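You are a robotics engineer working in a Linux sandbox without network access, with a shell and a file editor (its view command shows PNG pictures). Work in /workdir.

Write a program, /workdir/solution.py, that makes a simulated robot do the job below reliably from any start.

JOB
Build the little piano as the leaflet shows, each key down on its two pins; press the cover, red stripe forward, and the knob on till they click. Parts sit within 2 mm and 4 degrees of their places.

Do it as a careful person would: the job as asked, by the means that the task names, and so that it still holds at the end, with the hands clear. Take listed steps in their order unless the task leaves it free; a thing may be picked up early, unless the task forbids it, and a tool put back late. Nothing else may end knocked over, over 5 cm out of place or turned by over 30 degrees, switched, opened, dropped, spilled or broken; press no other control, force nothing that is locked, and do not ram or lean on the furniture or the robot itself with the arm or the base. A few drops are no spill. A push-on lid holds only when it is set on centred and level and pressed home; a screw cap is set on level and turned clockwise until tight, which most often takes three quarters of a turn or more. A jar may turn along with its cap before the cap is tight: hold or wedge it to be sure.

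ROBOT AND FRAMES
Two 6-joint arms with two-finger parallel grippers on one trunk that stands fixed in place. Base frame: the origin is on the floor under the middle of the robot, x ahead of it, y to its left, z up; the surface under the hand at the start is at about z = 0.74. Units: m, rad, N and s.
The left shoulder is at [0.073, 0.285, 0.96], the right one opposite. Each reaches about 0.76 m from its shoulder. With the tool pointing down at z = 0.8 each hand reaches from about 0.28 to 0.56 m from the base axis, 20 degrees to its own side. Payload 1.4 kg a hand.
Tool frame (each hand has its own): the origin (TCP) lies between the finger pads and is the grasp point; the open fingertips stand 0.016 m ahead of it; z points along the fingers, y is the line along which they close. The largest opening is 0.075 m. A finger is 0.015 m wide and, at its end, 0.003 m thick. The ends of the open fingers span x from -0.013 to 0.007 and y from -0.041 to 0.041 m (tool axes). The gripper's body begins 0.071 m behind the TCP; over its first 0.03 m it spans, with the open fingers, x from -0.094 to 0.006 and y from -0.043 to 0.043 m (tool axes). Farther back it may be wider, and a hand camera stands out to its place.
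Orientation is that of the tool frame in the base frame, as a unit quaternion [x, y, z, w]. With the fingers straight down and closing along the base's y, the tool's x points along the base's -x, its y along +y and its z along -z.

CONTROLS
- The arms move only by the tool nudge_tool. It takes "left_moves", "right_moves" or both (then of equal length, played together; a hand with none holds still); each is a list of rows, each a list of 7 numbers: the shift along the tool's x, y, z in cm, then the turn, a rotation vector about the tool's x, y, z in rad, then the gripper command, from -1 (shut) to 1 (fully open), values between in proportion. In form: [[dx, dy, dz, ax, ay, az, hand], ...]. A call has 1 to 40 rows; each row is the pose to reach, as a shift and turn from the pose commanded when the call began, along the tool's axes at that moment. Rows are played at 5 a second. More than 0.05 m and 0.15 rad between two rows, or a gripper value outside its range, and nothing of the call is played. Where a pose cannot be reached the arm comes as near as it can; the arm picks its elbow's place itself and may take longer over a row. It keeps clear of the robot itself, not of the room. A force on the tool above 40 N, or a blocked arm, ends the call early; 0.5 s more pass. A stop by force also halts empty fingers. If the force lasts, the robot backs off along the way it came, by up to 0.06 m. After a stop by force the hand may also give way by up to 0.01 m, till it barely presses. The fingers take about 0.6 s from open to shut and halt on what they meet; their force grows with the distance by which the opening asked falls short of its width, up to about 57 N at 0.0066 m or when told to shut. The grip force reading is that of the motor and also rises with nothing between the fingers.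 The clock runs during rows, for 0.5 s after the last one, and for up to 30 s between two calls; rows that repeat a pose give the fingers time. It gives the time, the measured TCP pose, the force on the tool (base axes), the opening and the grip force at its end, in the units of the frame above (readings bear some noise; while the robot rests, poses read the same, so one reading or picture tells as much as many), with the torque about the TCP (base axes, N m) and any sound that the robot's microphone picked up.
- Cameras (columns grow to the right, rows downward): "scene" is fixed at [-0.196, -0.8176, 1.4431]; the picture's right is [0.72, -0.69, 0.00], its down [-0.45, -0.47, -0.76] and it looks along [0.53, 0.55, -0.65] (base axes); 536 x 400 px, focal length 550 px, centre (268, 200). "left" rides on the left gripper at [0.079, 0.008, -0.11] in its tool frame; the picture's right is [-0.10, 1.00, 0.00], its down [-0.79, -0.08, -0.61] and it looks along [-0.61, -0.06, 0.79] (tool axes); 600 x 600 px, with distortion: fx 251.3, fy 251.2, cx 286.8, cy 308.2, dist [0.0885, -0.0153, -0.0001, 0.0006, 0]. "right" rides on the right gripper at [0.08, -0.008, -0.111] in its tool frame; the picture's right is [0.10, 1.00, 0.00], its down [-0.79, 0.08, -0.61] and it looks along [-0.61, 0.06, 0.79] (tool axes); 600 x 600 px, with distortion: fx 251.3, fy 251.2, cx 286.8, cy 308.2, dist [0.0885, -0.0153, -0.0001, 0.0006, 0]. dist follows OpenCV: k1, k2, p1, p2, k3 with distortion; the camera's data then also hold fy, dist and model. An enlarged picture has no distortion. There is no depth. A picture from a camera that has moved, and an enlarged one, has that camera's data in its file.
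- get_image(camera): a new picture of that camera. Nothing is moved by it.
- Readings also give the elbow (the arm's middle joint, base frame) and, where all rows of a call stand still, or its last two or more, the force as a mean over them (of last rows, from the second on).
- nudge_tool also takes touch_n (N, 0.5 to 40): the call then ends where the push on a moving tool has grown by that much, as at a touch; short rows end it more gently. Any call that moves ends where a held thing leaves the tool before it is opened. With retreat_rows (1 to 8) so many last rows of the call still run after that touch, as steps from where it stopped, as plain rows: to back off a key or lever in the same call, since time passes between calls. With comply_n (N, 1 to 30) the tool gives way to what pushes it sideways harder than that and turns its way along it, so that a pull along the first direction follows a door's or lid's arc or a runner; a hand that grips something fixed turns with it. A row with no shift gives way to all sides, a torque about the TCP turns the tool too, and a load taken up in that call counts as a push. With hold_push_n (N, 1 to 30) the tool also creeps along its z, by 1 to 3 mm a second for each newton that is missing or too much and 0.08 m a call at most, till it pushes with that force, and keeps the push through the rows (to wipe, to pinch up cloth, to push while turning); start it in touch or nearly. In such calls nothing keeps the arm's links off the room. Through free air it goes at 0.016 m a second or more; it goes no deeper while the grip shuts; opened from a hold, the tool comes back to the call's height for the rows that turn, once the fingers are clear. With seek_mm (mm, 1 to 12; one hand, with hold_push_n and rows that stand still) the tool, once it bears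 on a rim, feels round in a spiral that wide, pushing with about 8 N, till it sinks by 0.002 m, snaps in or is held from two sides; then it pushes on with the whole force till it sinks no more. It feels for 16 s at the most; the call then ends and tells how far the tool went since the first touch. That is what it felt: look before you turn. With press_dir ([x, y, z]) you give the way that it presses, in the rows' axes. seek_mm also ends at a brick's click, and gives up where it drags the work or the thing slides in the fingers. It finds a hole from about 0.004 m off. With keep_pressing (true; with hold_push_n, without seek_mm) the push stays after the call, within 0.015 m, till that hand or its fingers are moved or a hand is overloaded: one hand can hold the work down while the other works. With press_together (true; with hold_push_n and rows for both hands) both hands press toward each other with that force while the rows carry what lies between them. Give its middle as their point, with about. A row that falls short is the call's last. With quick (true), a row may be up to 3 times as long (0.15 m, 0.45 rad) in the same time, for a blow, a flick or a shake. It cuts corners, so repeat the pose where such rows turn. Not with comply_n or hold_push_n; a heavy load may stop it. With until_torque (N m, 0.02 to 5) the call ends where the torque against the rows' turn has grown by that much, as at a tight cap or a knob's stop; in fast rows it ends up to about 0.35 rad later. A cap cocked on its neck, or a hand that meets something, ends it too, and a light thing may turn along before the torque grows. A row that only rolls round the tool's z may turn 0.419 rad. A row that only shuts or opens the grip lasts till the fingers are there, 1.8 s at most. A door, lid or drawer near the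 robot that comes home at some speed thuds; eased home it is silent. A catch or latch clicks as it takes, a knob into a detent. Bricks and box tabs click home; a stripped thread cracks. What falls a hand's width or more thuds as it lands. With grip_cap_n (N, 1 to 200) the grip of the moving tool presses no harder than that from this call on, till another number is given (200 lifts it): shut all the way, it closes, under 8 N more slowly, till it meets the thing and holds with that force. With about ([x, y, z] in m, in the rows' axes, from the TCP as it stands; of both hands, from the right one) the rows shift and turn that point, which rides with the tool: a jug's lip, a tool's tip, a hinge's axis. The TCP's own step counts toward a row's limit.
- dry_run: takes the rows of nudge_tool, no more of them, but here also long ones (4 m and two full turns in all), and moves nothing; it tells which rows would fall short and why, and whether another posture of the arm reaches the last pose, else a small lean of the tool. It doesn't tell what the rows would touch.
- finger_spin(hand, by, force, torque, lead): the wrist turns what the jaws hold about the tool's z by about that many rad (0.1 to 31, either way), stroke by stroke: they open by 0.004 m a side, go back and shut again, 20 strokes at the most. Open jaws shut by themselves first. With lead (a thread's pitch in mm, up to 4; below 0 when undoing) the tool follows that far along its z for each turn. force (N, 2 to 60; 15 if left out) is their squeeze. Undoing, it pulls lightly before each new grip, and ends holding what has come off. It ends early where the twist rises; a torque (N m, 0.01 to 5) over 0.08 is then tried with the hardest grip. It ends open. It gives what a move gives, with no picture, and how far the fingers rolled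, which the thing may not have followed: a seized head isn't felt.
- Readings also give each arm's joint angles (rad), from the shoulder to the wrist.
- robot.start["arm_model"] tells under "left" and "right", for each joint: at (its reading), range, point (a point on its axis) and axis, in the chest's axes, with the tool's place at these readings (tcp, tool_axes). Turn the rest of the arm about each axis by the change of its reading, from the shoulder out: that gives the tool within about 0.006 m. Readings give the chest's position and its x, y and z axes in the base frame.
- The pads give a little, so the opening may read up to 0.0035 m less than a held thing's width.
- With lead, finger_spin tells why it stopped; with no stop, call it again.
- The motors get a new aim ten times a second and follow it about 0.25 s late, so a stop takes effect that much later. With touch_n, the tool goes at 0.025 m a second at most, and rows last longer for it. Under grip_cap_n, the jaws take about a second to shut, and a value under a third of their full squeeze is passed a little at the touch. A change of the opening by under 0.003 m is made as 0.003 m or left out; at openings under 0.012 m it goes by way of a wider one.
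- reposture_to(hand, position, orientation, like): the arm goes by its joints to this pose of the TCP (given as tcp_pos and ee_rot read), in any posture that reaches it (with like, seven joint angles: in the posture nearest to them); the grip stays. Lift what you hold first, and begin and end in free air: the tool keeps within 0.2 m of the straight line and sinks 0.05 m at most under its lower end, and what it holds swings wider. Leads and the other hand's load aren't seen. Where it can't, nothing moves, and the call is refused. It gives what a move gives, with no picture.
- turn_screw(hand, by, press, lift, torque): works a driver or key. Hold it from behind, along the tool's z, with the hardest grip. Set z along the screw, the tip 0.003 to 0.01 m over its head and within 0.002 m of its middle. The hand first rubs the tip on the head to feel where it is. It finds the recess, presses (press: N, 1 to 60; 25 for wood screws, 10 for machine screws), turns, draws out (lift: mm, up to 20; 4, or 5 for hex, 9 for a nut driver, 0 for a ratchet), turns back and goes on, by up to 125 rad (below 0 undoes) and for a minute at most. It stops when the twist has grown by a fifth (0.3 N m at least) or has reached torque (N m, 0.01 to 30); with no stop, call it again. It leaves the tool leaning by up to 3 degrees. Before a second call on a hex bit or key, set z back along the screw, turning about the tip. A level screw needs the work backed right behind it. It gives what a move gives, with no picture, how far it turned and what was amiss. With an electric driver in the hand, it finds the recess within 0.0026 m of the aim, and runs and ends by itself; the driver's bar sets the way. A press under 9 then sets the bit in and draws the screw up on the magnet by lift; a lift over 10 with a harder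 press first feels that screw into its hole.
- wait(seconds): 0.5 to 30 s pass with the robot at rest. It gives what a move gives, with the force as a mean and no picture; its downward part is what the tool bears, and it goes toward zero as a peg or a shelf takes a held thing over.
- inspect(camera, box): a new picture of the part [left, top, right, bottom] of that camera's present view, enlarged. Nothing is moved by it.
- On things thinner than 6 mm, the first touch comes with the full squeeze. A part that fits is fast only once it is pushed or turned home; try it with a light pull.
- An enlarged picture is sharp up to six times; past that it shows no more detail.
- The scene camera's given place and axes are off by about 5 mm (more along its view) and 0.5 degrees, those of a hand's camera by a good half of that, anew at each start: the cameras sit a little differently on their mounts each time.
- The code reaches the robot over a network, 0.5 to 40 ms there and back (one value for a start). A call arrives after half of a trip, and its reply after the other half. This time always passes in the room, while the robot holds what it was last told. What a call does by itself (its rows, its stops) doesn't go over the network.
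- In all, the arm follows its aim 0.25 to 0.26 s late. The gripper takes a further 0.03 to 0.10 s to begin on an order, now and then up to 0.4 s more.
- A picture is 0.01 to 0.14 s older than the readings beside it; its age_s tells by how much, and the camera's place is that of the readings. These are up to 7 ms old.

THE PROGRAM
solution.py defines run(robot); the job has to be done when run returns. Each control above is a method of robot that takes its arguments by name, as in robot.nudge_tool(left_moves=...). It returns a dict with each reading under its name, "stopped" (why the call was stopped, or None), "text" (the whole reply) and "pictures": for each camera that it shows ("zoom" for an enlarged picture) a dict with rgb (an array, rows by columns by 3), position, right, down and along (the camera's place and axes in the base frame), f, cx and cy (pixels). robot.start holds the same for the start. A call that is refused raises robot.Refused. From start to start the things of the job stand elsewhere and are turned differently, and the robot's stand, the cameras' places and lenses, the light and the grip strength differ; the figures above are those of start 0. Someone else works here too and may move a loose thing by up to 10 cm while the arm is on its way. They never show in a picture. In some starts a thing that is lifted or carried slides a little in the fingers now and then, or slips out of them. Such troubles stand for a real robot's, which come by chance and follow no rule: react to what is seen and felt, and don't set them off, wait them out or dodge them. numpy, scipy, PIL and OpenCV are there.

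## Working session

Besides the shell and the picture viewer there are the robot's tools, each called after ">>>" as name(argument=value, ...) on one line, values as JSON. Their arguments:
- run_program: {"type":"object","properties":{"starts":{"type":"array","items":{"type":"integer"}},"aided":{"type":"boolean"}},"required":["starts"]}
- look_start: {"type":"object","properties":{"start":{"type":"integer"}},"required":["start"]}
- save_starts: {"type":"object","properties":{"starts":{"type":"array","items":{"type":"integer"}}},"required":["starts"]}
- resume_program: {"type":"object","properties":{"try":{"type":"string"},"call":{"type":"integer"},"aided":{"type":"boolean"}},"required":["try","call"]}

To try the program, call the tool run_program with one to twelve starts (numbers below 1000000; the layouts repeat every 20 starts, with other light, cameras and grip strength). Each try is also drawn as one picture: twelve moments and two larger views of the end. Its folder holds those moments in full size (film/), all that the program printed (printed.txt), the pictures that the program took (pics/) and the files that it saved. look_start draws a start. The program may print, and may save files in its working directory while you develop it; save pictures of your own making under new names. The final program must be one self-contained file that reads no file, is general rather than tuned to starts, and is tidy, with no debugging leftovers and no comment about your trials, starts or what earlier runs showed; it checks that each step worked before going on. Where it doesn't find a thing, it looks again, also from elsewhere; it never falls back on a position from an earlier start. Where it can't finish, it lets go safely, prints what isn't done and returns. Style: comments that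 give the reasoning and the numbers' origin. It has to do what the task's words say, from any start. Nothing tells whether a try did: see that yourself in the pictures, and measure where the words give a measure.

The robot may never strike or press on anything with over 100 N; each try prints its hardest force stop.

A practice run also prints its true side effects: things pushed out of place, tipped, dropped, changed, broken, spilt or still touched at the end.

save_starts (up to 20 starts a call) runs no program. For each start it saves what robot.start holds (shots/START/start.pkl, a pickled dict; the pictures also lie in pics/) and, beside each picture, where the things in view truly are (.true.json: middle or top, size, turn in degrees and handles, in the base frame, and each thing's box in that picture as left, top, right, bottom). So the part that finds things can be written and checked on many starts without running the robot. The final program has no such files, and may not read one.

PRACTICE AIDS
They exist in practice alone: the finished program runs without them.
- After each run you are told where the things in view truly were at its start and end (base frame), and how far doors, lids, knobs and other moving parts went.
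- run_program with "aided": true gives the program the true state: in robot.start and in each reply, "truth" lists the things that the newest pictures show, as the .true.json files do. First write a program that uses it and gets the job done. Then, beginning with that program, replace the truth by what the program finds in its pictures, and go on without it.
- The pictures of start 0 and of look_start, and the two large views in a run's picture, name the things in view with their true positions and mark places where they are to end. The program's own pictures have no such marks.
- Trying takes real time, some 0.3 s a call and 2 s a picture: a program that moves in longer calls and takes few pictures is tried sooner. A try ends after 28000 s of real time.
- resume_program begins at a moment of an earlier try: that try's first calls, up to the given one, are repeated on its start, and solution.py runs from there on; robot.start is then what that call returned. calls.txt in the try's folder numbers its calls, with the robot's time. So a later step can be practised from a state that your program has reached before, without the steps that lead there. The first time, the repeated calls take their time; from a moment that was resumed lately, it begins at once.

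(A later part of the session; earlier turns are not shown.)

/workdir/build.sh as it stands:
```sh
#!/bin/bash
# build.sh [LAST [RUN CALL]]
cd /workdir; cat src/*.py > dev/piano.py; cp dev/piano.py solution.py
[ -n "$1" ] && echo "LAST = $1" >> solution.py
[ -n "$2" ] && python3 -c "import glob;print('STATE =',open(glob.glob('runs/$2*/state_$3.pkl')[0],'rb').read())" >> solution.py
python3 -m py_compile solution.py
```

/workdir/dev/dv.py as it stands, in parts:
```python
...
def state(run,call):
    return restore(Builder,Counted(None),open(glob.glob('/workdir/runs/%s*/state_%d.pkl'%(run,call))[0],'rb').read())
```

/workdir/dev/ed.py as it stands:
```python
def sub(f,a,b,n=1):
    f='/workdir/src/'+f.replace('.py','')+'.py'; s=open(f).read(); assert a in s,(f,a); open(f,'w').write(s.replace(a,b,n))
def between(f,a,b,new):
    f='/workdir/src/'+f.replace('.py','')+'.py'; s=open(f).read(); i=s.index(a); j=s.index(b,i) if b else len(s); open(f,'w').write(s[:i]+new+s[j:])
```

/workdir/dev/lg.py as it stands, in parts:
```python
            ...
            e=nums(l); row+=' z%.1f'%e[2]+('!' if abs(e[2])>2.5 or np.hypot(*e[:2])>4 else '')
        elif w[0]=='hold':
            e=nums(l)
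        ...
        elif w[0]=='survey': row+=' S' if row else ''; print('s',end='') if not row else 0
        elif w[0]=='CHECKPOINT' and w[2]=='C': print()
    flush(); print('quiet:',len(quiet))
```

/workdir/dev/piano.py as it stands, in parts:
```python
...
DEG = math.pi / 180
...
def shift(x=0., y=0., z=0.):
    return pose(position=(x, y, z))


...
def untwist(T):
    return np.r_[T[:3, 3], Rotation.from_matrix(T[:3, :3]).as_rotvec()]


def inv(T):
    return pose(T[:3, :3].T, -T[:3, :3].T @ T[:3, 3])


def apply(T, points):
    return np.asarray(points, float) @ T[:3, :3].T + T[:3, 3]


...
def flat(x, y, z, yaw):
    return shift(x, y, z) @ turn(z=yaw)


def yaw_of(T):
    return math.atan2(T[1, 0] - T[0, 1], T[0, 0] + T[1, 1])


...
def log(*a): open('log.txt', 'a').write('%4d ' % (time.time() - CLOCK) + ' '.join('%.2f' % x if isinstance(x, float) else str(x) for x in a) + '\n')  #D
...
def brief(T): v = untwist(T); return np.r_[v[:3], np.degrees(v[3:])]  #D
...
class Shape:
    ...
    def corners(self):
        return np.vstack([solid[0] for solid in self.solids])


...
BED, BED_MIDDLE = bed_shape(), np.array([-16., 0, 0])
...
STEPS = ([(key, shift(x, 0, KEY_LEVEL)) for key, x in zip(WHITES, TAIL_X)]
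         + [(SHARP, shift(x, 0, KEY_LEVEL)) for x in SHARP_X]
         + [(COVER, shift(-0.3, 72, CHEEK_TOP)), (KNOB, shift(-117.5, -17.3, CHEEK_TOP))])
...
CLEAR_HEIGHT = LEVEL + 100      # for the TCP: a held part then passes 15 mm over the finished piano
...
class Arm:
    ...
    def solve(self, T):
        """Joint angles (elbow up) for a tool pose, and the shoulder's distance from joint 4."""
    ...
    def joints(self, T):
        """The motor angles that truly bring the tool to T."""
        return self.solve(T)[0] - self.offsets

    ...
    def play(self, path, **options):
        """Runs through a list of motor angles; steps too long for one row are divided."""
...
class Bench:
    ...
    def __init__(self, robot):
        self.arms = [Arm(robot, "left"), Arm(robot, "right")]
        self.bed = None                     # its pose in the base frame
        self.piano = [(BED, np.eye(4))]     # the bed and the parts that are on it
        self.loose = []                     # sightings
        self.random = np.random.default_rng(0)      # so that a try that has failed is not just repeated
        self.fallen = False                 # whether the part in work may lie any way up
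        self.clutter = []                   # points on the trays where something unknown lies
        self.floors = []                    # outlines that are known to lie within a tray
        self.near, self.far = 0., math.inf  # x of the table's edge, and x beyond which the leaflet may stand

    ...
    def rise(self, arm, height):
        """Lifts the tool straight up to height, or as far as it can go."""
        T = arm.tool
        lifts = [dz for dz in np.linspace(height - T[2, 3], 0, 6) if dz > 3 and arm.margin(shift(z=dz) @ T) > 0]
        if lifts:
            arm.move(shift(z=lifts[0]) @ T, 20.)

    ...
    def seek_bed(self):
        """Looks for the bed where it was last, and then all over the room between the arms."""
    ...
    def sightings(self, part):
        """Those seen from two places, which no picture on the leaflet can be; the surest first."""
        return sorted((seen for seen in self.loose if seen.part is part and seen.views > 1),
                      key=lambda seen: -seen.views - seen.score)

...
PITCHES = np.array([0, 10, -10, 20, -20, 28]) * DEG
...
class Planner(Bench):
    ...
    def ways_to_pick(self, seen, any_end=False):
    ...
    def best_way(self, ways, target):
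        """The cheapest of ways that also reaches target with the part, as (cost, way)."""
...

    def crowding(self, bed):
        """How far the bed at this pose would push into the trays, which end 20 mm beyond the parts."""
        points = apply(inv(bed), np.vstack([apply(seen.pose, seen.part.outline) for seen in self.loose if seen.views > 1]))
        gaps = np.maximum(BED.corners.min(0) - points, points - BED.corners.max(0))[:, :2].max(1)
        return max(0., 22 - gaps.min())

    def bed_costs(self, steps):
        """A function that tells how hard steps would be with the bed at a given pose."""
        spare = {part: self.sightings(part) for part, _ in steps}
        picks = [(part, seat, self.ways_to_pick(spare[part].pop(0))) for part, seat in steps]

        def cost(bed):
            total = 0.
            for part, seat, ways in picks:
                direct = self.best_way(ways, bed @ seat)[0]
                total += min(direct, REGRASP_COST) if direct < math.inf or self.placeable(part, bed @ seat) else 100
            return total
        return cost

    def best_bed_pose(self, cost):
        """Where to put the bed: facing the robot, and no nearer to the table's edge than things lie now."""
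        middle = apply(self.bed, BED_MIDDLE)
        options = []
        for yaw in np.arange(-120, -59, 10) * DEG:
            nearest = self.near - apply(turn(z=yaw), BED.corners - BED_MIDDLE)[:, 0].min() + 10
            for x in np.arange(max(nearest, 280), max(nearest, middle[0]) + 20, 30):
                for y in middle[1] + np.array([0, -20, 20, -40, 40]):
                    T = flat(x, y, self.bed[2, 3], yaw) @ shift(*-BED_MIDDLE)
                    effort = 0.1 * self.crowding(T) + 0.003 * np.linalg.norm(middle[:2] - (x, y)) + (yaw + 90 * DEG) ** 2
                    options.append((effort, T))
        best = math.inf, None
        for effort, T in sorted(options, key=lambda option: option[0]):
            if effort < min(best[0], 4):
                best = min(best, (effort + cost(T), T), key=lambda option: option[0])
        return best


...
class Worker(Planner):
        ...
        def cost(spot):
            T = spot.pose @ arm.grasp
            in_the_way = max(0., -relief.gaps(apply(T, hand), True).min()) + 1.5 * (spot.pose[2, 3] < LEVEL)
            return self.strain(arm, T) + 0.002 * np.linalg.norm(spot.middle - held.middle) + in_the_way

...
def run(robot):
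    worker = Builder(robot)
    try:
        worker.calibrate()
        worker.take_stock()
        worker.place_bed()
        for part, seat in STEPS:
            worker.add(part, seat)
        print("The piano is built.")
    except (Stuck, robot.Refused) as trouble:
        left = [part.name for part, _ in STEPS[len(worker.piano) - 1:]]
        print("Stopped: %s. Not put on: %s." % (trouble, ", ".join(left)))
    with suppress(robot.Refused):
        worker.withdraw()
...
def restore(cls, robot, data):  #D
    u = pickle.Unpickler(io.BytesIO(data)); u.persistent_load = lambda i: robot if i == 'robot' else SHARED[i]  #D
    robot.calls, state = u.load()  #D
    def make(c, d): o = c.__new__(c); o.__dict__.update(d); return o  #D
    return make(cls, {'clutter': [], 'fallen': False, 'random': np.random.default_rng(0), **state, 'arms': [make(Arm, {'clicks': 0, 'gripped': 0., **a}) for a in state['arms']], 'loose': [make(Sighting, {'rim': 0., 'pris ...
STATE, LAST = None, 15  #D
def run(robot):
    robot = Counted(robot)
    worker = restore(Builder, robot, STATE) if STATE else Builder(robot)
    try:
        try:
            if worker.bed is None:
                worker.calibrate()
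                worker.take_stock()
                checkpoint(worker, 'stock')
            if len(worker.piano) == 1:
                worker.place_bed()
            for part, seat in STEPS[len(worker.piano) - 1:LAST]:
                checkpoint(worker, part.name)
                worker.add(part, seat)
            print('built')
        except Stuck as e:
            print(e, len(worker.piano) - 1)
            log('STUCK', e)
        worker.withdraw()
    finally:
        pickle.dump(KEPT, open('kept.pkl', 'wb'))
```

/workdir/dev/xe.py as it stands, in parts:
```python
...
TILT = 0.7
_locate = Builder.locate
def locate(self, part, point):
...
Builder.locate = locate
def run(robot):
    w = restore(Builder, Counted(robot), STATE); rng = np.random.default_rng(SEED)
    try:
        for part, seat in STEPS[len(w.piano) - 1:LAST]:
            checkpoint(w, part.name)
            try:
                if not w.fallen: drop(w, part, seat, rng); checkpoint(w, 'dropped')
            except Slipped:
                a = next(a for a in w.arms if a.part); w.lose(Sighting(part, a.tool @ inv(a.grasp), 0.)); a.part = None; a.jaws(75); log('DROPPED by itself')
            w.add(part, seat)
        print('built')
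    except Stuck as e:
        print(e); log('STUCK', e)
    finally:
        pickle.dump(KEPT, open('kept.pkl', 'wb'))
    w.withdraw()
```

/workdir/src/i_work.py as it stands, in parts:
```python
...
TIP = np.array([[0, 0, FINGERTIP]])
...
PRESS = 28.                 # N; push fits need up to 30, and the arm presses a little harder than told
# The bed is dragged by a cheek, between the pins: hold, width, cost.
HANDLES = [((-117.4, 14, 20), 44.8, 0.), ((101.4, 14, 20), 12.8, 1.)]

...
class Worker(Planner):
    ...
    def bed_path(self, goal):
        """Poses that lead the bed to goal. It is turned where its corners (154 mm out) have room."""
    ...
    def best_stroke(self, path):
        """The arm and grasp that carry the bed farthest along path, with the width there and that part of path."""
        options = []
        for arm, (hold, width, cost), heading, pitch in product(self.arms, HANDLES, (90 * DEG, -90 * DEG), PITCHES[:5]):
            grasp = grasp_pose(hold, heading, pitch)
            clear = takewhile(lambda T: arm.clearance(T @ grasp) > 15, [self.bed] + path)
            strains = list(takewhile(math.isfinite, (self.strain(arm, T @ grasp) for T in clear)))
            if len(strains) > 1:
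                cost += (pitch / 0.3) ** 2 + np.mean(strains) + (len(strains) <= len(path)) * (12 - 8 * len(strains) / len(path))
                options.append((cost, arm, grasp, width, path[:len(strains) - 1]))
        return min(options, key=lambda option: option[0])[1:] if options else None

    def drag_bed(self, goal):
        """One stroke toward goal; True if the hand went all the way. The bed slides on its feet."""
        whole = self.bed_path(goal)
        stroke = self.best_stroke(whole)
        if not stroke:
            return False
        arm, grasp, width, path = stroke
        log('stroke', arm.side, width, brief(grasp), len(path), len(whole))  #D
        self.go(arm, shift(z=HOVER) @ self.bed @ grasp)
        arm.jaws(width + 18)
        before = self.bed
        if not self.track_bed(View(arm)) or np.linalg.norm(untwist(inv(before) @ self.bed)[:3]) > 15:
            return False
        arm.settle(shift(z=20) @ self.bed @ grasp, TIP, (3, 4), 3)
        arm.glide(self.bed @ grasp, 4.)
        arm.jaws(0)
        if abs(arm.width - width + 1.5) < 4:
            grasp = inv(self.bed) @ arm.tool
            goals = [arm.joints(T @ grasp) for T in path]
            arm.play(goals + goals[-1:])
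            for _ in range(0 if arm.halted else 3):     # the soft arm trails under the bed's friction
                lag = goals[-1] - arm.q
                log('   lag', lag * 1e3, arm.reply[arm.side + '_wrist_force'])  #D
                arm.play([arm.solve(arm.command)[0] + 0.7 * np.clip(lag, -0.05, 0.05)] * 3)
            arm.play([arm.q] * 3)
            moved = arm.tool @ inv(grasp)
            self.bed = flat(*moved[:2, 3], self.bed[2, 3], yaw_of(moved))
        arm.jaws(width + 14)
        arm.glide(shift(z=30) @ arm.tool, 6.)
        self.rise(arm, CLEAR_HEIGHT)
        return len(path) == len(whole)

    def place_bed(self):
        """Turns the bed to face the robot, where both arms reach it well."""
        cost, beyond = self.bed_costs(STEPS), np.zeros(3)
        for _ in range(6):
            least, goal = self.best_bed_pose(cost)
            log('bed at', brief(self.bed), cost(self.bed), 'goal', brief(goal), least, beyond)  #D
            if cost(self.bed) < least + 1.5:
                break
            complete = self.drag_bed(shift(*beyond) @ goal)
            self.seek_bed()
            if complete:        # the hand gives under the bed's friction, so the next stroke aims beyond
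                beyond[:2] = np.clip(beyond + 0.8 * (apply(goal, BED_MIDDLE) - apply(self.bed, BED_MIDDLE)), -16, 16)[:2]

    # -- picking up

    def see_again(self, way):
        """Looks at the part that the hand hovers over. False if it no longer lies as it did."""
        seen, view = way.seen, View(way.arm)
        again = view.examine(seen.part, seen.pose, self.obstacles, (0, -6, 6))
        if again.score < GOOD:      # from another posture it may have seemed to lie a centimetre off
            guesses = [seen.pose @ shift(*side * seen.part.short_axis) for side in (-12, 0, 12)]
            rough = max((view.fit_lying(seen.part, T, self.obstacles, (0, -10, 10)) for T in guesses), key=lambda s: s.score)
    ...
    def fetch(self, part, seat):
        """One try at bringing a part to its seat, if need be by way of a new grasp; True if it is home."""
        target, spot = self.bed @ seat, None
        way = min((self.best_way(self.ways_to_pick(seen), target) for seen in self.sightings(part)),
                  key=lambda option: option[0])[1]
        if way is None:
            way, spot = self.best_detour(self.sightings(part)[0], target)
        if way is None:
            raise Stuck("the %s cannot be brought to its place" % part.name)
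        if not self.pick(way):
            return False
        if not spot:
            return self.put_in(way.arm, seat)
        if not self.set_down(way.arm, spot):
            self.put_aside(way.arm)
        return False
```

```bash
cd /workdir/dev; cat > t68.py <<'E'
from dv import *
import re
seen=set()
def gap(w,bed):
    points=apply(inv(bed),np.vstack([apply(s.pose,s.part.outline) for s in w.loose]))
    return np.maximum(BED.corners.min(0)-points,points-BED.corners.max(0))[:,:2].max(1).min()
for d in sorted(glob.glob('/workdir/runs/044*')+glob.glob('/workdir/runs/052*')):
    n=int(d.split('start')[1]); call=[l.split()[2] for l in open(d+'/log.txt') if 'stock' in l][0]
    w=state(d.split('/')[-1],int(call)); cost=w.bed_costs(STEPS); row='%2d y%4d'%(n%20,apply(w.bed,BED_MIDDLE)[1])
    for margin,k in((22,1),(32,3)):
        w.crowding=lambda bed:k*max(0.,margin-gap(w,bed))
        c,T=w.best_bed_pose(cost); spare={p:w.sightings(p) for p,_ in STEPS}
        each=[w.best_way(w.ways_to_pick(spare[p].pop(0)),T@s)[0] for p,s in STEPS]
        row+=' | %5.1f at %s yaw%d gap%d worst %s'%(cost(T),apply(T,BED_MIDDLE)[:2].round(),yaw_of(T)/DEG,gap(w,T),' '.join('%s%.0f'%(STEPS[i][0].name[:3],each[i]) for i in np.argsort(each)[::-1][:4] if each[i]>2.5))
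    print(row,flush=True)
E
time python3 t68.py; rm -f log.txt
```

```text
 0 y-125 |   4.3 at [285. -85.] yaw-90 gap19 worst  |   7.3 at [ 335. -105.] yaw-80 gap32 worst A4
 1 y -26 |   6.3 at [310. -26.] yaw-90 gap64 worst shainf |   6.3 at [310. -26.] yaw-90 gap64 worst shainf
 2 y -93 |   2.7 at [360. -54.] yaw-90 gap48 worst  |   2.7 at [360. -54.] yaw-90 gap48 worst 
 3 y  34 |  15.4 at [375.  -5.] yaw-90 gap22 worst shainf Ainf |  15.7 at [375.  15.] yaw-90 gap41 worst shainf Ainf
 4 y -49 |  10.2 at [412. -30.] yaw-90 gap78 worst cov3 |  10.2 at [412. -30.] yaw-90 gap78 worst cov3
 6 y  54 |   7.8 at [280.  34.] yaw-90 gap37 worst shainf |   7.8 at [280.  34.] yaw-90 gap37 worst shainf
 7 y  22 |   1.3 at [358. -17.] yaw-90 gap29 worst  |   1.4 at [358.   3.] yaw-90 gap49 worst 
12 y  14 |   0.0 at [329.  -5.] yaw-100 gap64 worst  |   0.0 at [329.  -5.] yaw-100 gap64 worst 
17 y -23 |   2.3 at [371. -23.] yaw-90 gap60 worst  |   2.3 at [371. -23.] yaw-90 gap60 worst 
18 y  82 |   1.6 at [280.  43.] yaw-90 gap61 worst  |   1.6 at [280.  43.] yaw-90 gap61 worst 
 5 y  16 |   0.0 at [331.  -4.] yaw-90 gap61 worst  |   0.0 at [331.  -4.] yaw-90 gap61 worst 
 8 y   6 |   0.3 at [341. -13.] yaw-90 gap61 worst  |   0.3 at [341. -13.] yaw-90 gap61 worst 
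 9 y -71 |   0.4 at [333. -31.] yaw-90 gap17 worst  |   0.9 at [333. -51.] yaw-90 gap37 worst 
10 y -28 |   9.0 at [382.  -9.] yaw-90 gap45 worst shainf |   9.0 at [382.  -9.] yaw-90 gap45 worst shainf
11 y -13 |  12.9 at [418. -14.] yaw-90 gap49 worst cov4 kno3 |  12.9 at [418. -14.] yaw-90 gap49 worst cov4 kno3
13 y-146 |   7.1 at [ 299. -107.] yaw-70 gap22 worst A3 |   7.7 at [ 312. -127.] yaw-80 gap44 worst A3
14 y  21 |   7.0 at [310.  22.] yaw-90 gap67 worst shainf |   7.0 at [310.  22.] yaw-90 gap67 worst shainf
15 y -59 |   1.5 at [368. -19.] yaw-90 gap49 worst  |   1.5 at [368. -19.] yaw-90 gap49 worst 
16 y-158 |  15.3 at [ 371. -118.] yaw-80 gap23 worst Ainf F4 |  15.3 at [ 351. -118.] yaw-90 gap35 worst Ainf F4
19 y -57 |   1.8 at [280. -38.] yaw-90 gap27 worst  |   1.9 at [280. -58.] yaw-80 gap35 worst 
real	0m14.514s
user	0m14.588s
sys	0m0.036s
```

```bash
cd /workdir; awk '/CHECKPOINT .* stock/,/CHECKPOINT .* C$/' runs/052_start215/log.txt | grep -v " land " | cut -c1-170; for r in 205 208 210 213 216 219; do grep -A1 " stroke " runs/052_start$r/log.txt | grep "  bed" | cut -c1-80; grep "bed at" runs/052_start$r/log.txt | head -1 | cut -c1-60; done
```

```text
 170 CHECKPOINT 101 stock
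 170 bed at [434.3 -75.1 743.7   0.    0.  -89.3] 14.48 goal [367.8 -35.1 743.7   0.    0.  -90. ] 1.71 [0. 0. 0.]
 170 stroke left 44.80 [-117.4   14.    36.  -127.3  127.3    0. ] 8 8
 174    bed [80.7 95.4] [ 0.5 -2.5 -1.1 -0.3  0.2 -0.2]
 179    lag [  2.2 -11.3  31.4  56.7 -42.5  34.2] [7.3, -4.6, 0.4]
 179    lag [  0.8  -3.2  14.3  63.1 -38.3   3. ] [5.5, -4.6, -0.3]
 180    lag [  0.6   4.2   1.   64.9 -37.5  -5. ] [5.5, -4.4, -1.1]
 191 bed at [381.2 -37.1 743.6  -0.3   0.3 -90. ] 3.07 goal [367.8 -37.1 743.6   0.    0.  -90. ] 1.56 [-10.8   1.6   0. ]
 191 stroke left 44.80 [-117.4   14.    36.  -127.3  127.3    0. ] 3 3
 195    bed [84.8 94.8] [-0.8 -1.2 -1.6 -0.1  0.2 -0. ]
 199    lag [-16.9 -12.9  30.   32.  -31.4  10.2] [6.8, -1.3, -1.4]
 199    lag [-12.7   1.9   5.1  56.6 -38.5  11.6] [7.5, -1.5, -0.4]
 200    lag [-12.3   3.    3.3  56.6 -35.8  12.2] [9.9, -1.8, 0.6]
 210 bed at [385.8 -35.7 742.9   0.    0.2 -88.5] 3.48 goal [367.8 -35.7 742.9   0.    0.  -90. ] 1.53 [-16.    0.5   0. ]
 210 stroke left 44.80 [-117.4   14.    36.  -127.3  127.3    0. ] 4 4
 214    bed [86.  94.3] [-2.4 -2.9 -1.2 -0.3  0.2  0.3]
 218    lag [-18.8 -12.8  34.5  38.7 -45.6   5.4] [7.3, -2.6, 1.9]
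 219    lag [-13.3   2.6   6.5  63.3 -49.2   8.4] [10.6, -1.9, 0.5]
 221    lag [-12.9   2.7   6.9  60.5 -45.1   5. ] [7.9, 2.4, -0.9]
 229 bed at [383.3 -35.7 743.3   0.    0.  -88.4] 3.06 goal [367.8 -35.7 743.3   0.    0.  -90. ] 1.53 [-16.    0.5   0. ]
 229 stroke left 44.80 [-117.4   14.    36.  -127.3  127.3    0. ] 4 4
 233    bed [85.3 94.8] [-2.9 -3.1 -1.5 -0.3  0.3  0.3]
 236    lag [-19.4 -14.8  35.5  29.4 -36.1   8.7] [7.4, -2.2, 2.2]
 237    lag [-15.2  -1.8  13.6  49.4 -41.2  10.3] [9.1, -2.1, 0.0]
 238    lag [-12.2   2.6   4.   55.5 -39.7  11.4] [8.7, 0.7, -1.0]
 248 bed at [377.2 -33.8 743.6  -0.2   0.1 -87.9] 2.25 goal [367.8 -33.8 743.6   0.    0.  -90. ] 1.49 [-16.   -1.1   0. ]
 248 CHECKPOINT 177 C
 169    bed [77.5 95.6] [-1.4 -1.5 -2.1 -0.2  0.2 -0. ]
 166 bed at [403.9   0.3 743.7  -0.   -0.  -95.2] 5.58 goal 
 169    bed [74.7 92.1] [ 0.7 -2.1 -2.   0.   0.3 -0.1]
 164 bed at [430.    2.  743.5   0.    0.  -16.7] 19.43 goal
 173    bed [86.3 74.7] [-1.   2.7 -0.3  0.1  0.   0.2]
 169 bed at [490.7 -28.2 743.8   0.    0.    1.9] 354.89 goa
 169    bed [94.8 90.9] [-0.9 -1.1  1.  -0.1 -0.2  0.2]
 166 bed at [ 290.2 -151.1  743.9   -0.    -0.  -163.4] 16.5
 197    bed [89.4 93.6] [ 0.  -2.  -1.4 -0.2  0.1  0.3]
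 216    bed [87.8 94.6] [-4.  -0.4  0.9 -0.1  0.1 -0. ]
 193 bed at [ 413.7 -157.1  743.6    0.     0.   176.2] 30.5
 231    bed [91.6 93.9] [-0.6  0.3 -1.5  0.   0.3 -0.1]
 229 bed at [ 313.5  -59.   743.8   -0.    -0.  -176.2] 30.2
```

```bash
cd /workdir/dev; python3 - <<'E'
from ed import *
between('h_plan','    def crowding(self, bed):','    def bed_costs','''    def crowding(self, bed):
        """How far the bed at this pose would reach into the trays, which end up to 30 mm beyond the parts."""
        points = apply(inv(bed), np.vstack([apply(seen.pose, seen.part.outline) for seen in self.loose if seen.views > 1]))
        gaps = np.maximum(BED.corners.min(0) - points, points - BED.corners.max(0))[:, :2].max(1)
        return max(0., 34 - gaps.min())

''')
sub('h_plan','effort = 0.1 * self.crowding(T)','effort = 0.4 * self.crowding(T)')
sub('h_plan','middle[1] + np.array([0, -20, 20, -40, 40])','middle[1] + np.array([0, -15, 15, -30, 30, -45, 45])')
between('i_work','''            goals = [arm.joints(T @ grasp) for T in path]''','''            arm.play([arm.q] * 3)''','''            arm.play([arm.joints(T @ grasp) for T in path + path[-1:]])
            for _ in range(3):          # the soft arm trails under the bed's friction
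                if arm.halted:
                    break
                tip, aim = apply(arm.tool, TIP)[0], apply(path[-1] @ grasp, TIP)[0]
                lag, angle = np.clip(aim - tip, -15, 15)[:2], yaw_of(path[-1] @ grasp @ inv(arm.tool))
                log('   lag', lag, angle / DEG, arm.reply[arm.side + '_wrist_force'])  #D
                arm.play([arm.solve(flat(*tip[:2] + lag, 0, 0.7 * angle) @ shift(*-tip[:2]) @ arm.command)[0]] * 3)
''')
sub('i_work','''            moved = arm.tool @ inv(grasp)
            self.bed = flat(*moved[:2, 3], self.bed[2, 3], yaw_of(moved))
''','''            self.bed = path[-1]
''')
sub('i_work','''        """One stroke toward goal; True if the hand went all the way. The bed slides on its feet."""
        whole = self.bed_path(goal)
        stroke = self.best_stroke(whole)
        if not stroke:
            return False
        arm, grasp, width, path = stroke
        log('stroke', arm.side, width, brief(grasp), len(path), len(whole))  #D
''','''        """One stroke along path. The bed slides on its feet."""
        log('stroke', arm.side, width, brief(grasp), len(path), len(path))  #D
''')
sub('i_work','def drag_bed(self, goal):','def drag_bed(self, arm, grasp, width, path):')
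sub('i_work','''np.linalg.norm(untwist(inv(before) @ self.bed)[:3]) > 15:
            return False
''','''np.linalg.norm(untwist(inv(before) @ self.bed)[:3]) > 15:
            return
''')
between('i_work','''        self.rise(arm, CLEAR_HEIGHT)
        return len(path) == len(whole)''','''    # -- picking up''','''        self.rise(arm, CLEAR_HEIGHT)

    def place_bed(self):
        """Turns the bed to face the robot, where both arms reach it well."""
        cost = self.bed_costs(STEPS[len(self.piano) - 1:])
        for _ in range(6):
            least, goal = self.best_bed_pose(cost)
            log('bed at', brief(self.bed), cost(self.bed), 'goal', brief(goal), least)  #D
            stroke = cost(self.bed) > least + 1.5 and self.best_stroke(self.bed_path(goal))
            if not stroke:
                break
            self.drag_bed(*stroke)
            self.seek_bed()
        self.placed = apply(self.bed, BED_MIDDLE)

''')
sub('i_work','''# The bed is dragged by a cheek, between the pins: hold, width, cost.
HANDLES = [((-117.4, 14, 20), 44.8, 0.), ((101.4, 14, 20), 12.8, 1.)]''','''# The bed is dragged by a cheek: hold, width, cost, and the key that would leave no room for a finger.
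HANDLES = [((-117.4, 14, 20), 44.8, 0., 0), ((101.4, 14, 20), 12.8, 1., 7)]''')
sub('i_work','''        for arm, (hold, width, cost), heading, pitch in product(self.arms, HANDLES, (90 * DEG, -90 * DEG), PITCHES[:5]):''','''        handles = [handle for *handle, key in HANDLES if key >= len(self.piano) - 1]
        for arm, (hold, width, cost), heading, pitch in product(self.arms, handles, (90 * DEG, -90 * DEG), PITCHES[:5]):''')
sub('g_bench','''        self.piano = [(BED''','''        self.placed = np.zeros(3)           # where its middle was left for the work
        self.piano = [(BED''')
sub('h_plan','''        picks = [(part, seat, self.ways_to_pick(spare[part].pop(0))) for part, seat in steps]''','''        picks = [(part, seat, self.ways_to_pick(spare[part].pop(0))) for part, seat in steps if spare[part]]''')
sub('i_work','''        target, spot = self.bed @ seat, None
        way = min(''','''        if np.linalg.norm(apply(self.bed, BED_MIDDLE) - self.placed) > 30:
            self.place_bed()
        target, spot = self.bed @ seat, None
        way = min(''')
sub('l_run','''        worker.place_bed()
''','')
sub('z_run','''            if len(worker.piano) == 1:
                worker.place_bed()
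''','')
sub('y_dev',"'fallen': False,","'fallen': False, 'placed': apply(state['bed'], BED_MIDDLE),")
E
sed -n '/def best_stroke/,/# -- picking up/p' ../src/i_work.py; cd ..; ./build.sh 1; sed -i "s/elif w\[0\]=='CHECKPOINT' and w\[2\]=='C': print()/elif w[0]=='CHECKPOINT' and w[2]=='D': print()/; s/elif w\[0\]=='hold':/elif w[0]=='hold' and w[1][0]=='[':/" dev/lg.py
```

```text
    def best_stroke(self, path):
        """The arm and grasp that carry the bed farthest along path, with the width there and that part of path."""
        options = []
        handles = [handle for *handle, key in HANDLES if key >= len(self.piano) - 1]
        for arm, (hold, width, cost), heading, pitch in product(self.arms, handles, (90 * DEG, -90 * DEG), PITCHES[:5]):
            grasp = grasp_pose(hold, heading, pitch)
            clear = takewhile(lambda T: arm.clearance(T @ grasp) > 15, [self.bed] + path)
            strains = list(takewhile(math.isfinite, (self.strain(arm, T @ grasp) for T in clear)))
            if len(strains) > 1:
                cost += (pitch / 0.3) ** 2 + np.mean(strains) + (len(strains) <= len(path)) * (12 - 8 * len(strains) / len(path))
                options.append((cost, arm, grasp, width, path[:len(strains) - 1]))
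        return min(options, key=lambda option: option[0])[1:] if options else None

    def drag_bed(self, arm, grasp, width, path):
        """One stroke along path. The bed slides on its feet."""
        log('stroke', arm.side, width, brief(grasp), len(path), len(path))  #D
        self.go(arm, shift(z=HOVER) @ self.bed @ grasp)
        arm.jaws(width + 18)
        before = self.bed
        if not self.track_bed(View(arm)) or np.linalg.norm(untwist(inv(before) @ self.bed)[:3]) > 15:
            return
        arm.settle(shift(z=20) @ self.bed @ grasp, TIP, (3, 4), 3)
        arm.glide(self.bed @ grasp, 4.)
        arm.jaws(0)
        if abs(arm.width - width + 1.5) < 4:
            grasp = inv(self.bed) @ arm.tool
            arm.play([arm.joints(T @ grasp) for T in path + path[-1:]])
            for _ in range(3):          # the soft arm trails under the bed's friction
                if arm.halted:
                    break
                tip, aim = apply(arm.tool, TIP)[0], apply(path[-1] @ grasp, TIP)[0]
                lag, angle = np.clip(aim - tip, -15, 15)[:2], yaw_of(path[-1] @ grasp @ inv(arm.tool))
                log('   lag', lag, angle / DEG, arm.reply[arm.side + '_wrist_force'])  #D
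                arm.play([arm.solve(flat(*tip[:2] + lag, 0, 0.7 * angle) @ shift(*-tip[:2]) @ arm.command)[0]] * 3)
            arm.play([arm.q] * 3)
            self.bed = path[-1]
        arm.jaws(width + 14)
        arm.glide(shift(z=30) @ arm.tool, 6.)
        self.rise(arm, CLEAR_HEIGHT)

    def place_bed(self):
        """Turns the bed to face the robot, where both arms reach it well."""
        cost = self.bed_costs(STEPS[len(self.piano) - 1:])
        for _ in range(6):
            least, goal = self.best_bed_pose(cost)
            log('bed at', brief(self.bed), cost(self.bed), 'goal', brief(goal), least)  #D
            stroke = cost(self.bed) > least + 1.5 and self.best_stroke(self.bed_path(goal))
            if not stroke:
                break
            self.drag_bed(*stroke)
            self.seek_bed()
        self.placed = apply(self.bed, BED_MIDDLE)

    # -- picking up
```

>>> run_program(starts=[216,215,211,100])

```text
start 216: the program ran to its end; ended at 229 s after 182 calls; force stops 0; side effects: none; picture: runs/054_start216/film.png
truly, at the start (base frame, m): key bed middle [0.439, -0.144, 0.765], turned 178.0 degrees; c note key middle [0.37, 0.138, 0.752], turned -1.0 degrees; sharp key middle [0.46, -0.344, 0.758], turned -86.0 degrees; d note key middle [0.578, 0.138, 0.752], turned 1.0 degrees; sharp key middle [0.462, -0.39, 0.758], turned -89.0 degrees; e note key middle [0.318, 0.138, 0.752], turned 1.0 degrees; f note key middle [0.474, 0.138, 0.752], turned 2.0 degrees; sharp key middle [0.463, -0.436, 0.758], turned -88.0 degrees; g note key middle [0.422, 0.138, 0.752], turned 0.0 degrees; sharp key middle [0.465, -0.482, 0.758], turned -90.0 degrees; a note key middle [0.526, 0.138, 0.752], turned -1.0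 degrees; sharp key middle [0.359, -0.527, 0.758], turned -81.0 degrees; b note key middle [0.315, -0.421, 0.752], turned -179.0 degrees; top c note key middle [0.367, -0.419, 0.752], turned -177.0 degrees; key cover middle [0.576, -0.432, 0.754], turned -88.0 degrees; volume knob middle [0.529, 0.27, 0.753], turned 59.0 degrees
truly, at the end (base frame, m): key bed middle [0.37, -0.116, 0.765], turned -85.0 degrees; c note key middle [0.358, -0.051, 0.767], turned -85.0 degrees; sharp key middle [0.46, -0.344, 0.758], turned -86.0 degrees; d note key middle [0.576, 0.14, 0.752], turned 0.0 degrees; sharp key middle [0.462, -0.39, 0.758], turned -89.0 degrees; e note key middle [0.316, 0.144, 0.752], turned 0.0 degrees; f note key middle [0.472, 0.142, 0.752], turned 1.0 degrees; sharp key middle [0.463, -0.436, 0.758], turned -88.0 degrees; g note key middle [0.42, 0.142, 0.752], turned -1.0 degrees; sharp key middle [0.465, -0.482, 0.758], turned -90.0 degrees; a note key middle [0.524, 0.141, 0.752], turned -2.0 degrees; sharp key middle [0.359, -0.527, 0.758], turned -81.0 degrees; b note key middle [0.315, -0.421, 0.752], turned -179.0 degrees; top c note key middle [0.367, -0.419, 0.752], turned -177.0 degrees; key cover middle [0.576, -0.432, 0.754], turned -88.0 degrees; volume knob middle [0.529, 0.273, 0.753], turned 58.0 degrees
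built

start 215: the program ran to its end; ended at 224 s after 156 calls; force stops 0; side effects: none; picture: runs/054_start215/film.png
truly, at the start (base frame, m): key bed middle [0.446, -0.057, 0.765], turned -89.0 degrees; c note key middle [0.37, 0.238, 0.752], turned -1.0 degrees; sharp key middle [0.465, -0.264, 0.758], turned -86.0 degrees; d note key middle [0.578, 0.238, 0.752], turned 1.0 degrees; sharp key middle [0.466, -0.31, 0.758], turned -89.0 degrees; e note key middle [0.318, 0.238, 0.752], turned 1.0 degrees; f note key middle [0.474, 0.238, 0.752], turned 2.0 degrees; sharp key middle [0.467, -0.356, 0.758], turned -88.0 degrees; g note key middle [0.422, 0.238, 0.752], turned 0.0 degrees; sharp key middle [0.469, -0.402, 0.758], turned -90.0 degrees; a note key middle [0.526, 0.238, 0.752], turned -1.0 degrees; sharp key middle [0.47, -0.448, 0.758], turned -87.0 degrees; b note key middle [0.319, -0.34, 0.752], turned -179.0 degrees; top c note key middle [0.371, -0.338, 0.752], turned -177.0 degrees; key cover middle [0.58, -0.353, 0.754], turned -88.0 degrees; volume knob middle [0.448, 0.363, 0.753], turned -90.0 degrees
truly, at the end (base frame, m): key bed middle [0.388, -0.009, 0.765], turned -88.0 degrees; c note key middle [0.38, 0.058, 0.767], turned -88.0 degrees; sharp key middle [0.465, -0.264, 0.758], turned -86.0 degrees; d note key middle [0.578, 0.238, 0.752], turned 1.0 degrees; sharp key middle [0.466, -0.31, 0.758], turned -89.0 degrees; e note key middle [0.318, 0.238, 0.752], turned 1.0 degrees; f note key middle [0.474, 0.238, 0.752], turned 2.0 degrees; sharp key middle [0.467, -0.356, 0.758], turned -88.0 degrees; g note key middle [0.422, 0.238, 0.752], turned 0.0 degrees; sharp key middle [0.469, -0.402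, 0.758], turned -90.0 degrees; a note key middle [0.526, 0.238, 0.752], turned -1.0 degrees; sharp key middle [0.47, -0.448, 0.758], turned -87.0 degrees; b note key middle [0.319, -0.34, 0.752], turned -179.0 degrees; top c note key middle [0.371, -0.338, 0.752], turned -177.0 degrees; key cover middle [0.58, -0.353, 0.754], turned -88.0 degrees; beige key tray middle [0.453, -0.356, 0.746], turned -88.0 degrees
built

start 211: the program ran to its end; ended at 303 s after 208 calls; force stops 0; side effects: none; picture: runs/054_start211/film.png
truly, at the start (base frame, m): key bed middle [0.509, -0.026, 0.765], turned 164.0 degrees; c note key middle [0.425, 0.235, 0.752], turned 1.0 degrees; sharp key middle [0.513, -0.248, 0.758], turned -88.0 degrees; d note key middle [0.633, 0.241, 0.752], turned 3.0 degrees; sharp key middle [0.513, -0.294, 0.758], turned -91.0 degrees; e note key middle [0.373, 0.233, 0.752], turned 3.0 degrees; f note key middle [0.529, 0.238, 0.752], turned 4.0 degrees; sharp key middle [0.513, -0.34, 0.758], turned -90.0 degrees; g note key middle [0.477, 0.237, 0.752], turned 2.0 degrees; sharp key middle [0.513, -0.386, 0.758], turned -92.0 degrees; a note key middle [0.581, 0.24, 0.752], turned 1.0 degrees; sharp key middle [0.513, -0.432, 0.758], turned -89.0 degrees; b note key middle [0.365, -0.32, 0.752], turned 179.0 degrees; top c note key middle [0.417, -0.32, 0.752], turned -179.0 degrees; key cover middle [0.625, -0.34, 0.754], turned -90.0 degrees; volume knob middle [0.633, 0.363, 0.753], turned 146.0 degrees
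truly, at the end (base frame, m): key bed middle [0.425, -0.023, 0.765], turned -91.0 degrees; c note key middle [0.42, 0.043, 0.767], turned -91.0 degrees; sharp key middle [0.513, -0.248, 0.758], turned -88.0 degrees; d note key middle [0.633, 0.241, 0.752], turned 3.0 degrees; sharp key middle [0.513, -0.294, 0.758], turned -91.0 degrees; e note key middle [0.373, 0.233, 0.752], turned 3.0 degrees; f note key middle [0.529, 0.238, 0.752], turned 4.0 degrees; sharp key middle [0.513, -0.34, 0.758], turned -90.0 degrees; g note key middle [0.477, 0.237, 0.752], turned 2.0 degrees; sharp key middle [0.513, -0.386, 0.758], turned -92.0 degrees; a note key middle [0.581, 0.24, 0.752], turned 1.0 degrees; sharp key middle [0.513, -0.432, 0.758], turned -89.0 degrees; b note key middle [0.365, -0.32, 0.752], turned 179.0 degrees; top c note key middle [0.417, -0.32, 0.752], turned -179.0 degrees; key cover middle [0.625, -0.34, 0.754], turned -90.0 degrees; volume knob middle [0.633, 0.363, 0.753], turned 146.0 degrees
built

start 100: the program ran to its end; ended at 193 s after 141 calls; force stops 0; side effects: none; picture: runs/054_start100/film.png
truly, at the start (base frame, m): key bed middle [0.332, -0.132, 0.765], turned 173.0 degrees; c note key middle [0.272, 0.136, 0.752], turned 0.0 degrees; sharp key middle [0.367, -0.357, 0.758], turned -88.0 degrees; d note key middle [0.479, 0.14, 0.752], turned 2.0 degrees; sharp key middle [0.367, -0.403, 0.758], turned -91.0 degrees; e note key middle [0.22, 0.134, 0.752], turned 2.0 degrees; f note key middle [0.376, 0.138, 0.752], turned 3.0 degrees; sharp key middle [0.366, -0.449, 0.758], turned -90.0 degrees; g note key middle [0.324, 0.137, 0.752], turned 1.0 degrees; sharp key middle [0.366, -0.495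, 0.758], turned -92.0 degrees; a note key middle [0.427, 0.139, 0.752], turned 0.0 degrees; sharp key middle [0.366, -0.541, 0.758], turned -89.0 degrees; b note key middle [0.219, -0.428, 0.752], turned 179.0 degrees; top c note key middle [0.271, -0.428, 0.752], turned -179.0 degrees; key cover middle [0.479, -0.449, 0.754], turned -90.0 degrees; volume knob middle [0.347, 0.262, 0.753], turned -89.0 degrees
truly, at the end (base frame, m): key bed middle [0.331, -0.115, 0.765], turned -81.0 degrees; c note key middle [0.314, -0.051, 0.767], turned -81.0 degrees; sharp key middle [0.367, -0.357, 0.758], turned -88.0 degrees; d note key middle [0.479, 0.14, 0.752], turned 2.0 degrees; sharp key middle [0.367, -0.403, 0.758], turned -91.0 degrees; e note key middle [0.219, 0.135, 0.752], turned 2.0 degrees; f note key middle [0.375, 0.138, 0.752], turned 3.0 degrees; sharp key middle [0.366, -0.449, 0.758], turned -90.0 degrees; g note key middle [0.323, 0.137, 0.752], turned 1.0 degrees; sharp key middle [0.366, -0.495, 0.758], turned -92.0 degrees; a note key middle [0.427, 0.139, 0.752], turned 0.0 degrees; sharp key middle [0.366, -0.541, 0.758], turned -89.0 degrees; b note key middle [0.219, -0.428, 0.752], turned 179.0 degrees; top c note key middle [0.271, -0.428, 0.752], turned -179.0 degrees; key cover middle [0.479, -0.449, 0.754], turned -90.0 degrees; volume knob middle [0.347, 0.262, 0.753], turned -89.0 degrees
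built
```

```bash
cd /workdir; for d in runs/054*; do echo $d; grep -E "bed at|stroke|lag|again|PLAY" $d/log.txt | cut -c6-150 | sed 's/  */ /g'; done
```

```text
runs/054_start100
bed at [ 326.5 -123.7 743.9 0. 0. 173.9] 59.99 goal [ 337.4 -126.2 743.9 0. 0. -80. ] 7.20
stroke right 44.80 [-117.4 14. 36. -127.3 127.3 0. ] 30 30
 lag [-10.4 3.4] 4.66 [0.8, -2.6, -1.6]
 lag [-7.3 -1.4] 1.45 [3.9, -1.2, 1.4]
 lag [-4.6 -2.7] 0.20 [5.6, 1.2, 3.5]
bed at [ 343. -127.7 744.1 -0.1 0. -79.7] 7.12 goal [ 284.5 -112.9 744.1 0. 0. -90. ] 6.88
 again 0.93 1.00 [ 0.8 2.3 8.1 0.3 -0.5 0.2] 750.42
runs/054_start211
bed at [488.8 -9.9 743.9 0. 0. 164.8] 736.42 goal [417. -30.1 743.9 0. 0. -90. ] 13.11
stroke right 12.80 [101.4 14. 36. 127.3 127.3 -0. ] 24 24
 lag [10. -6.8] 5.48 [-1.8, 5.2, 5.0]
 lag [1.6 2. ] 0.62 [-1.1, 2.8, 0.3]
 lag [1.6 1.7] 0.52 [-1.7, 0.9, 0.8]
bed at [ 441.1 -35.7 743.7 -0.3 0.1 -126.3] 24.04 goal [417. -23.8 743.7 0. 0. -90. ] 12.77
stroke right 12.80 [ 101.4 14. 36. -127.3 127.3 0. ] 15 15
 lag [-15. 12.1] 6.99 [8.5, -1.4, 1.5]
 lag [-15. 8.] 5.02 [8.1, -5.9, 2.1]
 lag [-15. 0.2] 2.47 [7.9, -3.5, -0.7]
bed at [432.9 -18.1 744.8 -0.1 0.4 -92.9] 16.36 goal [417. -18.1 744.8 0. 0. -90. ] 12.93
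stroke left 44.80 [-117.4 14. 36. -127.3 127.3 0. ] 2 2
 lag [-15. 0.8] 2.10 [8.0, -2.7, 0.8]
 lag [-11.3 -1.7] -0.08 [7.5, -1.3, 1.6]
 lag [-4.9 -2.8] -1.67 [8.1, -0.3, 0.4]
bed at [430. -13.2 743.9 -0.2 0.2 -87.3] 16.12 goal [417. -28.2 743.9 0. 0. -90. ] 12.82
stroke left 44.80 [-117.4 14. 36. -127.3 127.3 0. ] 2 2
 lag [ -5.5 -14.9] -2.24 [-1.0, 5.8, 2.8]
 lag [1.6 1.8] -0.16 [-2.6, 4.7, -2.2]
 lag [1.6 1.5] -0.16 [-3.0, 6.1, -1.9]
bed at [420.2 -31.7 743.9 -0.2 0.3 -89.5] 13.70 goal [417. -31.7 743.9 0. 0. -90. ] 12.94
 again 0.93 1.00 [-2.1 -2.3 -0.2 -0.7 0.1 -0.4] 741.37
runs/054_start215
bed at [434.4 -76.3 743.8 0. 0. -89.3] 14.28 goal [366.1 -31.3 743.8 0. 0. -90. ] 1.65
stroke left 44.80 [-117.4 14. 36. -127.3 127.3 0. ] 9 9
 lag [-15. 11.1] -2.26 [7.3, -5.4, 2.7]
 lag [-11.1 1.4] -0.18 [5.3, -5.4, 0.0]
 lag [-4.8 -2.2] 0.18 [9.2, -4.2, 1.1]
bed at [376.3 -26.9 743.8 -0.1 0.2 -88.4] 2.10 goal [366.1 -26.9 743.8 0. 0. -90. ] 1.33
 again 0.93 1.00 [-0.9 -2.7 -0.1 -0.4 0.2 -0.2] 740.55
runs/054_start216
bed at [ 414. -157.4 743.7 0. 0. 176.3] 32.14 goal [ 352.2 -144.4 743.7 0. 0. -90. ] 15.92
stroke right 44.80 [-117.4 14. 36. -127.3 127.3 0. ] 33 33
 lag [-15. 1.9] 2.58 [6.6, 1.3, 1.7]
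 lag [-15. -1.2] 0.17 [8.7, 2.0, 1.9]
 lag [-3.7 -3.3] -2.25 [6.9, 1.5, 0.9]
bed at [ 360.6 -146.7 744. -0.3 0.3 -86.7] 16.25 goal [ 352.2 -131.8 744. 0. 0. -90. ] 15.56
 again 0.93 1.00 [-4.4 3.6 -1.4 -0.2 0.2 -1. ] 740.33
```

```bash
cd /workdir; python3 - <<'E'
s=open('dev/xe.py').read()
open('dev/xn.py','w').write(s[s.index('_locate = '):s.index('def run(robot)')])
E
./build.sh 1 042_start37 178; cat dev/xn.py >> solution.py
```

```text
(no output)
```

>>> resume_program(try="042_start37", call=178, aided=true)

```text
start 37: the program ran to its end; ended at 347 s after 55 calls; force stops 0; side effects: none; picture: runs/055_start37/film.png
truly, at the start (base frame, m): key bed middle [0.362, -0.031, 0.765], turned 84.0 degrees; c note key middle [0.363, 0.244, 0.752], turned -4.0 degrees; sharp key middle [0.462, -0.248, 0.758], turned -88.0 degrees; d note key middle [0.571, 0.232, 0.752], turned -2.0 degrees; sharp key middle [0.462, -0.294, 0.758], turned -91.0 degrees; e note key middle [0.311, 0.247, 0.752], turned -2.0 degrees; f note key middle [0.467, 0.238, 0.752], turned -1.0 degrees; sharp key middle [0.463, -0.34, 0.758], turned -90.0 degrees; g note key middle [0.417, 0.23, 0.752], turned 170.0 degrees; sharp key middle [0.462, -0.386, 0.758], turned -92.0 degrees; a note key middle [0.519, 0.235, 0.752], turned -4.0 degrees; sharp key middle [0.462, -0.432, 0.758], turned -89.0 degrees; b note key middle [0.315, -0.32, 0.752], turned 179.0 degrees; top c note key middle [0.367, -0.32, 0.752], turned -179.0 degrees; key cover middle [0.575, -0.34, 0.754], turned -90.0 degrees; volume knob middle [0.448, 0.364, 0.753], turned -93.0 degrees
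truly, at the end (base frame, m): key bed middle [0.368, -0.021, 0.765], turned -89.0 degrees; c note key middle [0.361, 0.045, 0.767], turned -89.0 degrees; sharp key middle [0.462, -0.248, 0.758], turned -88.0 degrees; d note key middle [0.573, 0.236, 0.752], turned -2.0 degrees; sharp key middle [0.462, -0.294, 0.758], turned -91.0 degrees; e note key middle [0.314, 0.251, 0.752], turned -2.0 degrees; f note key middle [0.47, 0.243, 0.752], turned -1.0 degrees; sharp key middle [0.463, -0.34, 0.758], turned -90.0 degrees; g note key middle [0.4, 0.282, 0.752], turned 170.0 degrees; sharp key middle [0.462, -0.386, 0.758], turned -92.0 degrees; a note key middle [0.521, 0.24, 0.752], turned -4.0 degrees; sharp key middle [0.462, -0.432, 0.758], turned -89.0 degrees; b note key middle [0.315, -0.32, 0.752], turned 179.0 degrees; top c note key middle [0.367, -0.32, 0.752], turned -179.0 degrees; key cover middle [0.575, -0.34, 0.754], turned -90.0 degrees; beige key tray middle [0.448, -0.34, 0.746], turned -90.0 degrees
built
```

```bash
cd /workdir; grep -v -E " land |held |  bed |holes" runs/055*/log.txt | cut -c1-190 | sed 's/  */ /g'
```

```text
 82 CHECKPOINT 178 C
 82 pick C left back0 pitch0 slant0 cost0.0 room 20.00
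 86 again 0.93 1.00 [ 1.8 -0.5 -2. 0.6 -0.8 -0.3] 739.24
 86 rim 0.01
 88 closer 0.93 [-0.4 -0.8 0.2 0.1 -0. -0. ]
 88 at pick [-2.6 0.5 -1.5]
 89 width 12.20 [ 0. 5.4 23.9 127.3 -127.3 0. ]
 95 hold [87.6 90.9] [207.1 57.6] [ 0.7 5. -10.4 22.3 -0.8 -0.5]
 95 set down [352.6 279.8 744. 0. 0. 0. ]
 99 clutter 0
 103 pick C left back0 pitch0 slant0 cost0.0 room 19.10
 105 again 0.91 1.00 [ 2.5 2.3 -3.7 0.8 -1.5 1.3] 740.28
 105 rim 0.02
 107 closer 0.92 [ 0. 0.1 -1. 0.5 0.1 0.1]
 108 at pick [-0.5 -0.7 -0.6]
 109 width 12.20 [ 0. 4.4 24.9 127.2 -127.2 0.2]
 115 hold [76.8 59.3] [93.7 24.3] [ 0.7 -0.2 0.3 -0.1 -0.1 0.1]
 119 hold [88.6 56.2] [144.3 23.1] [ 0.1 0. -0.1 0.1 -0.4 0. ]
 124 hold [89.1 56.1] [138.2 22.9] [ 0.1 0. -0.1 0.1 -0.5 0. ]
 126 glide 11.59 [ 0.4 0.7 12.6 0.6 0.7 12. ] [1.0, 0.4, 1.0]
 127 hold [97.2 85.2] [238.3 39.1] [ 0.4 0. 0. -0. -1.5 -0. ]
 130 felt 0.44 0 [-0.1, -0.2, 5.9]
```

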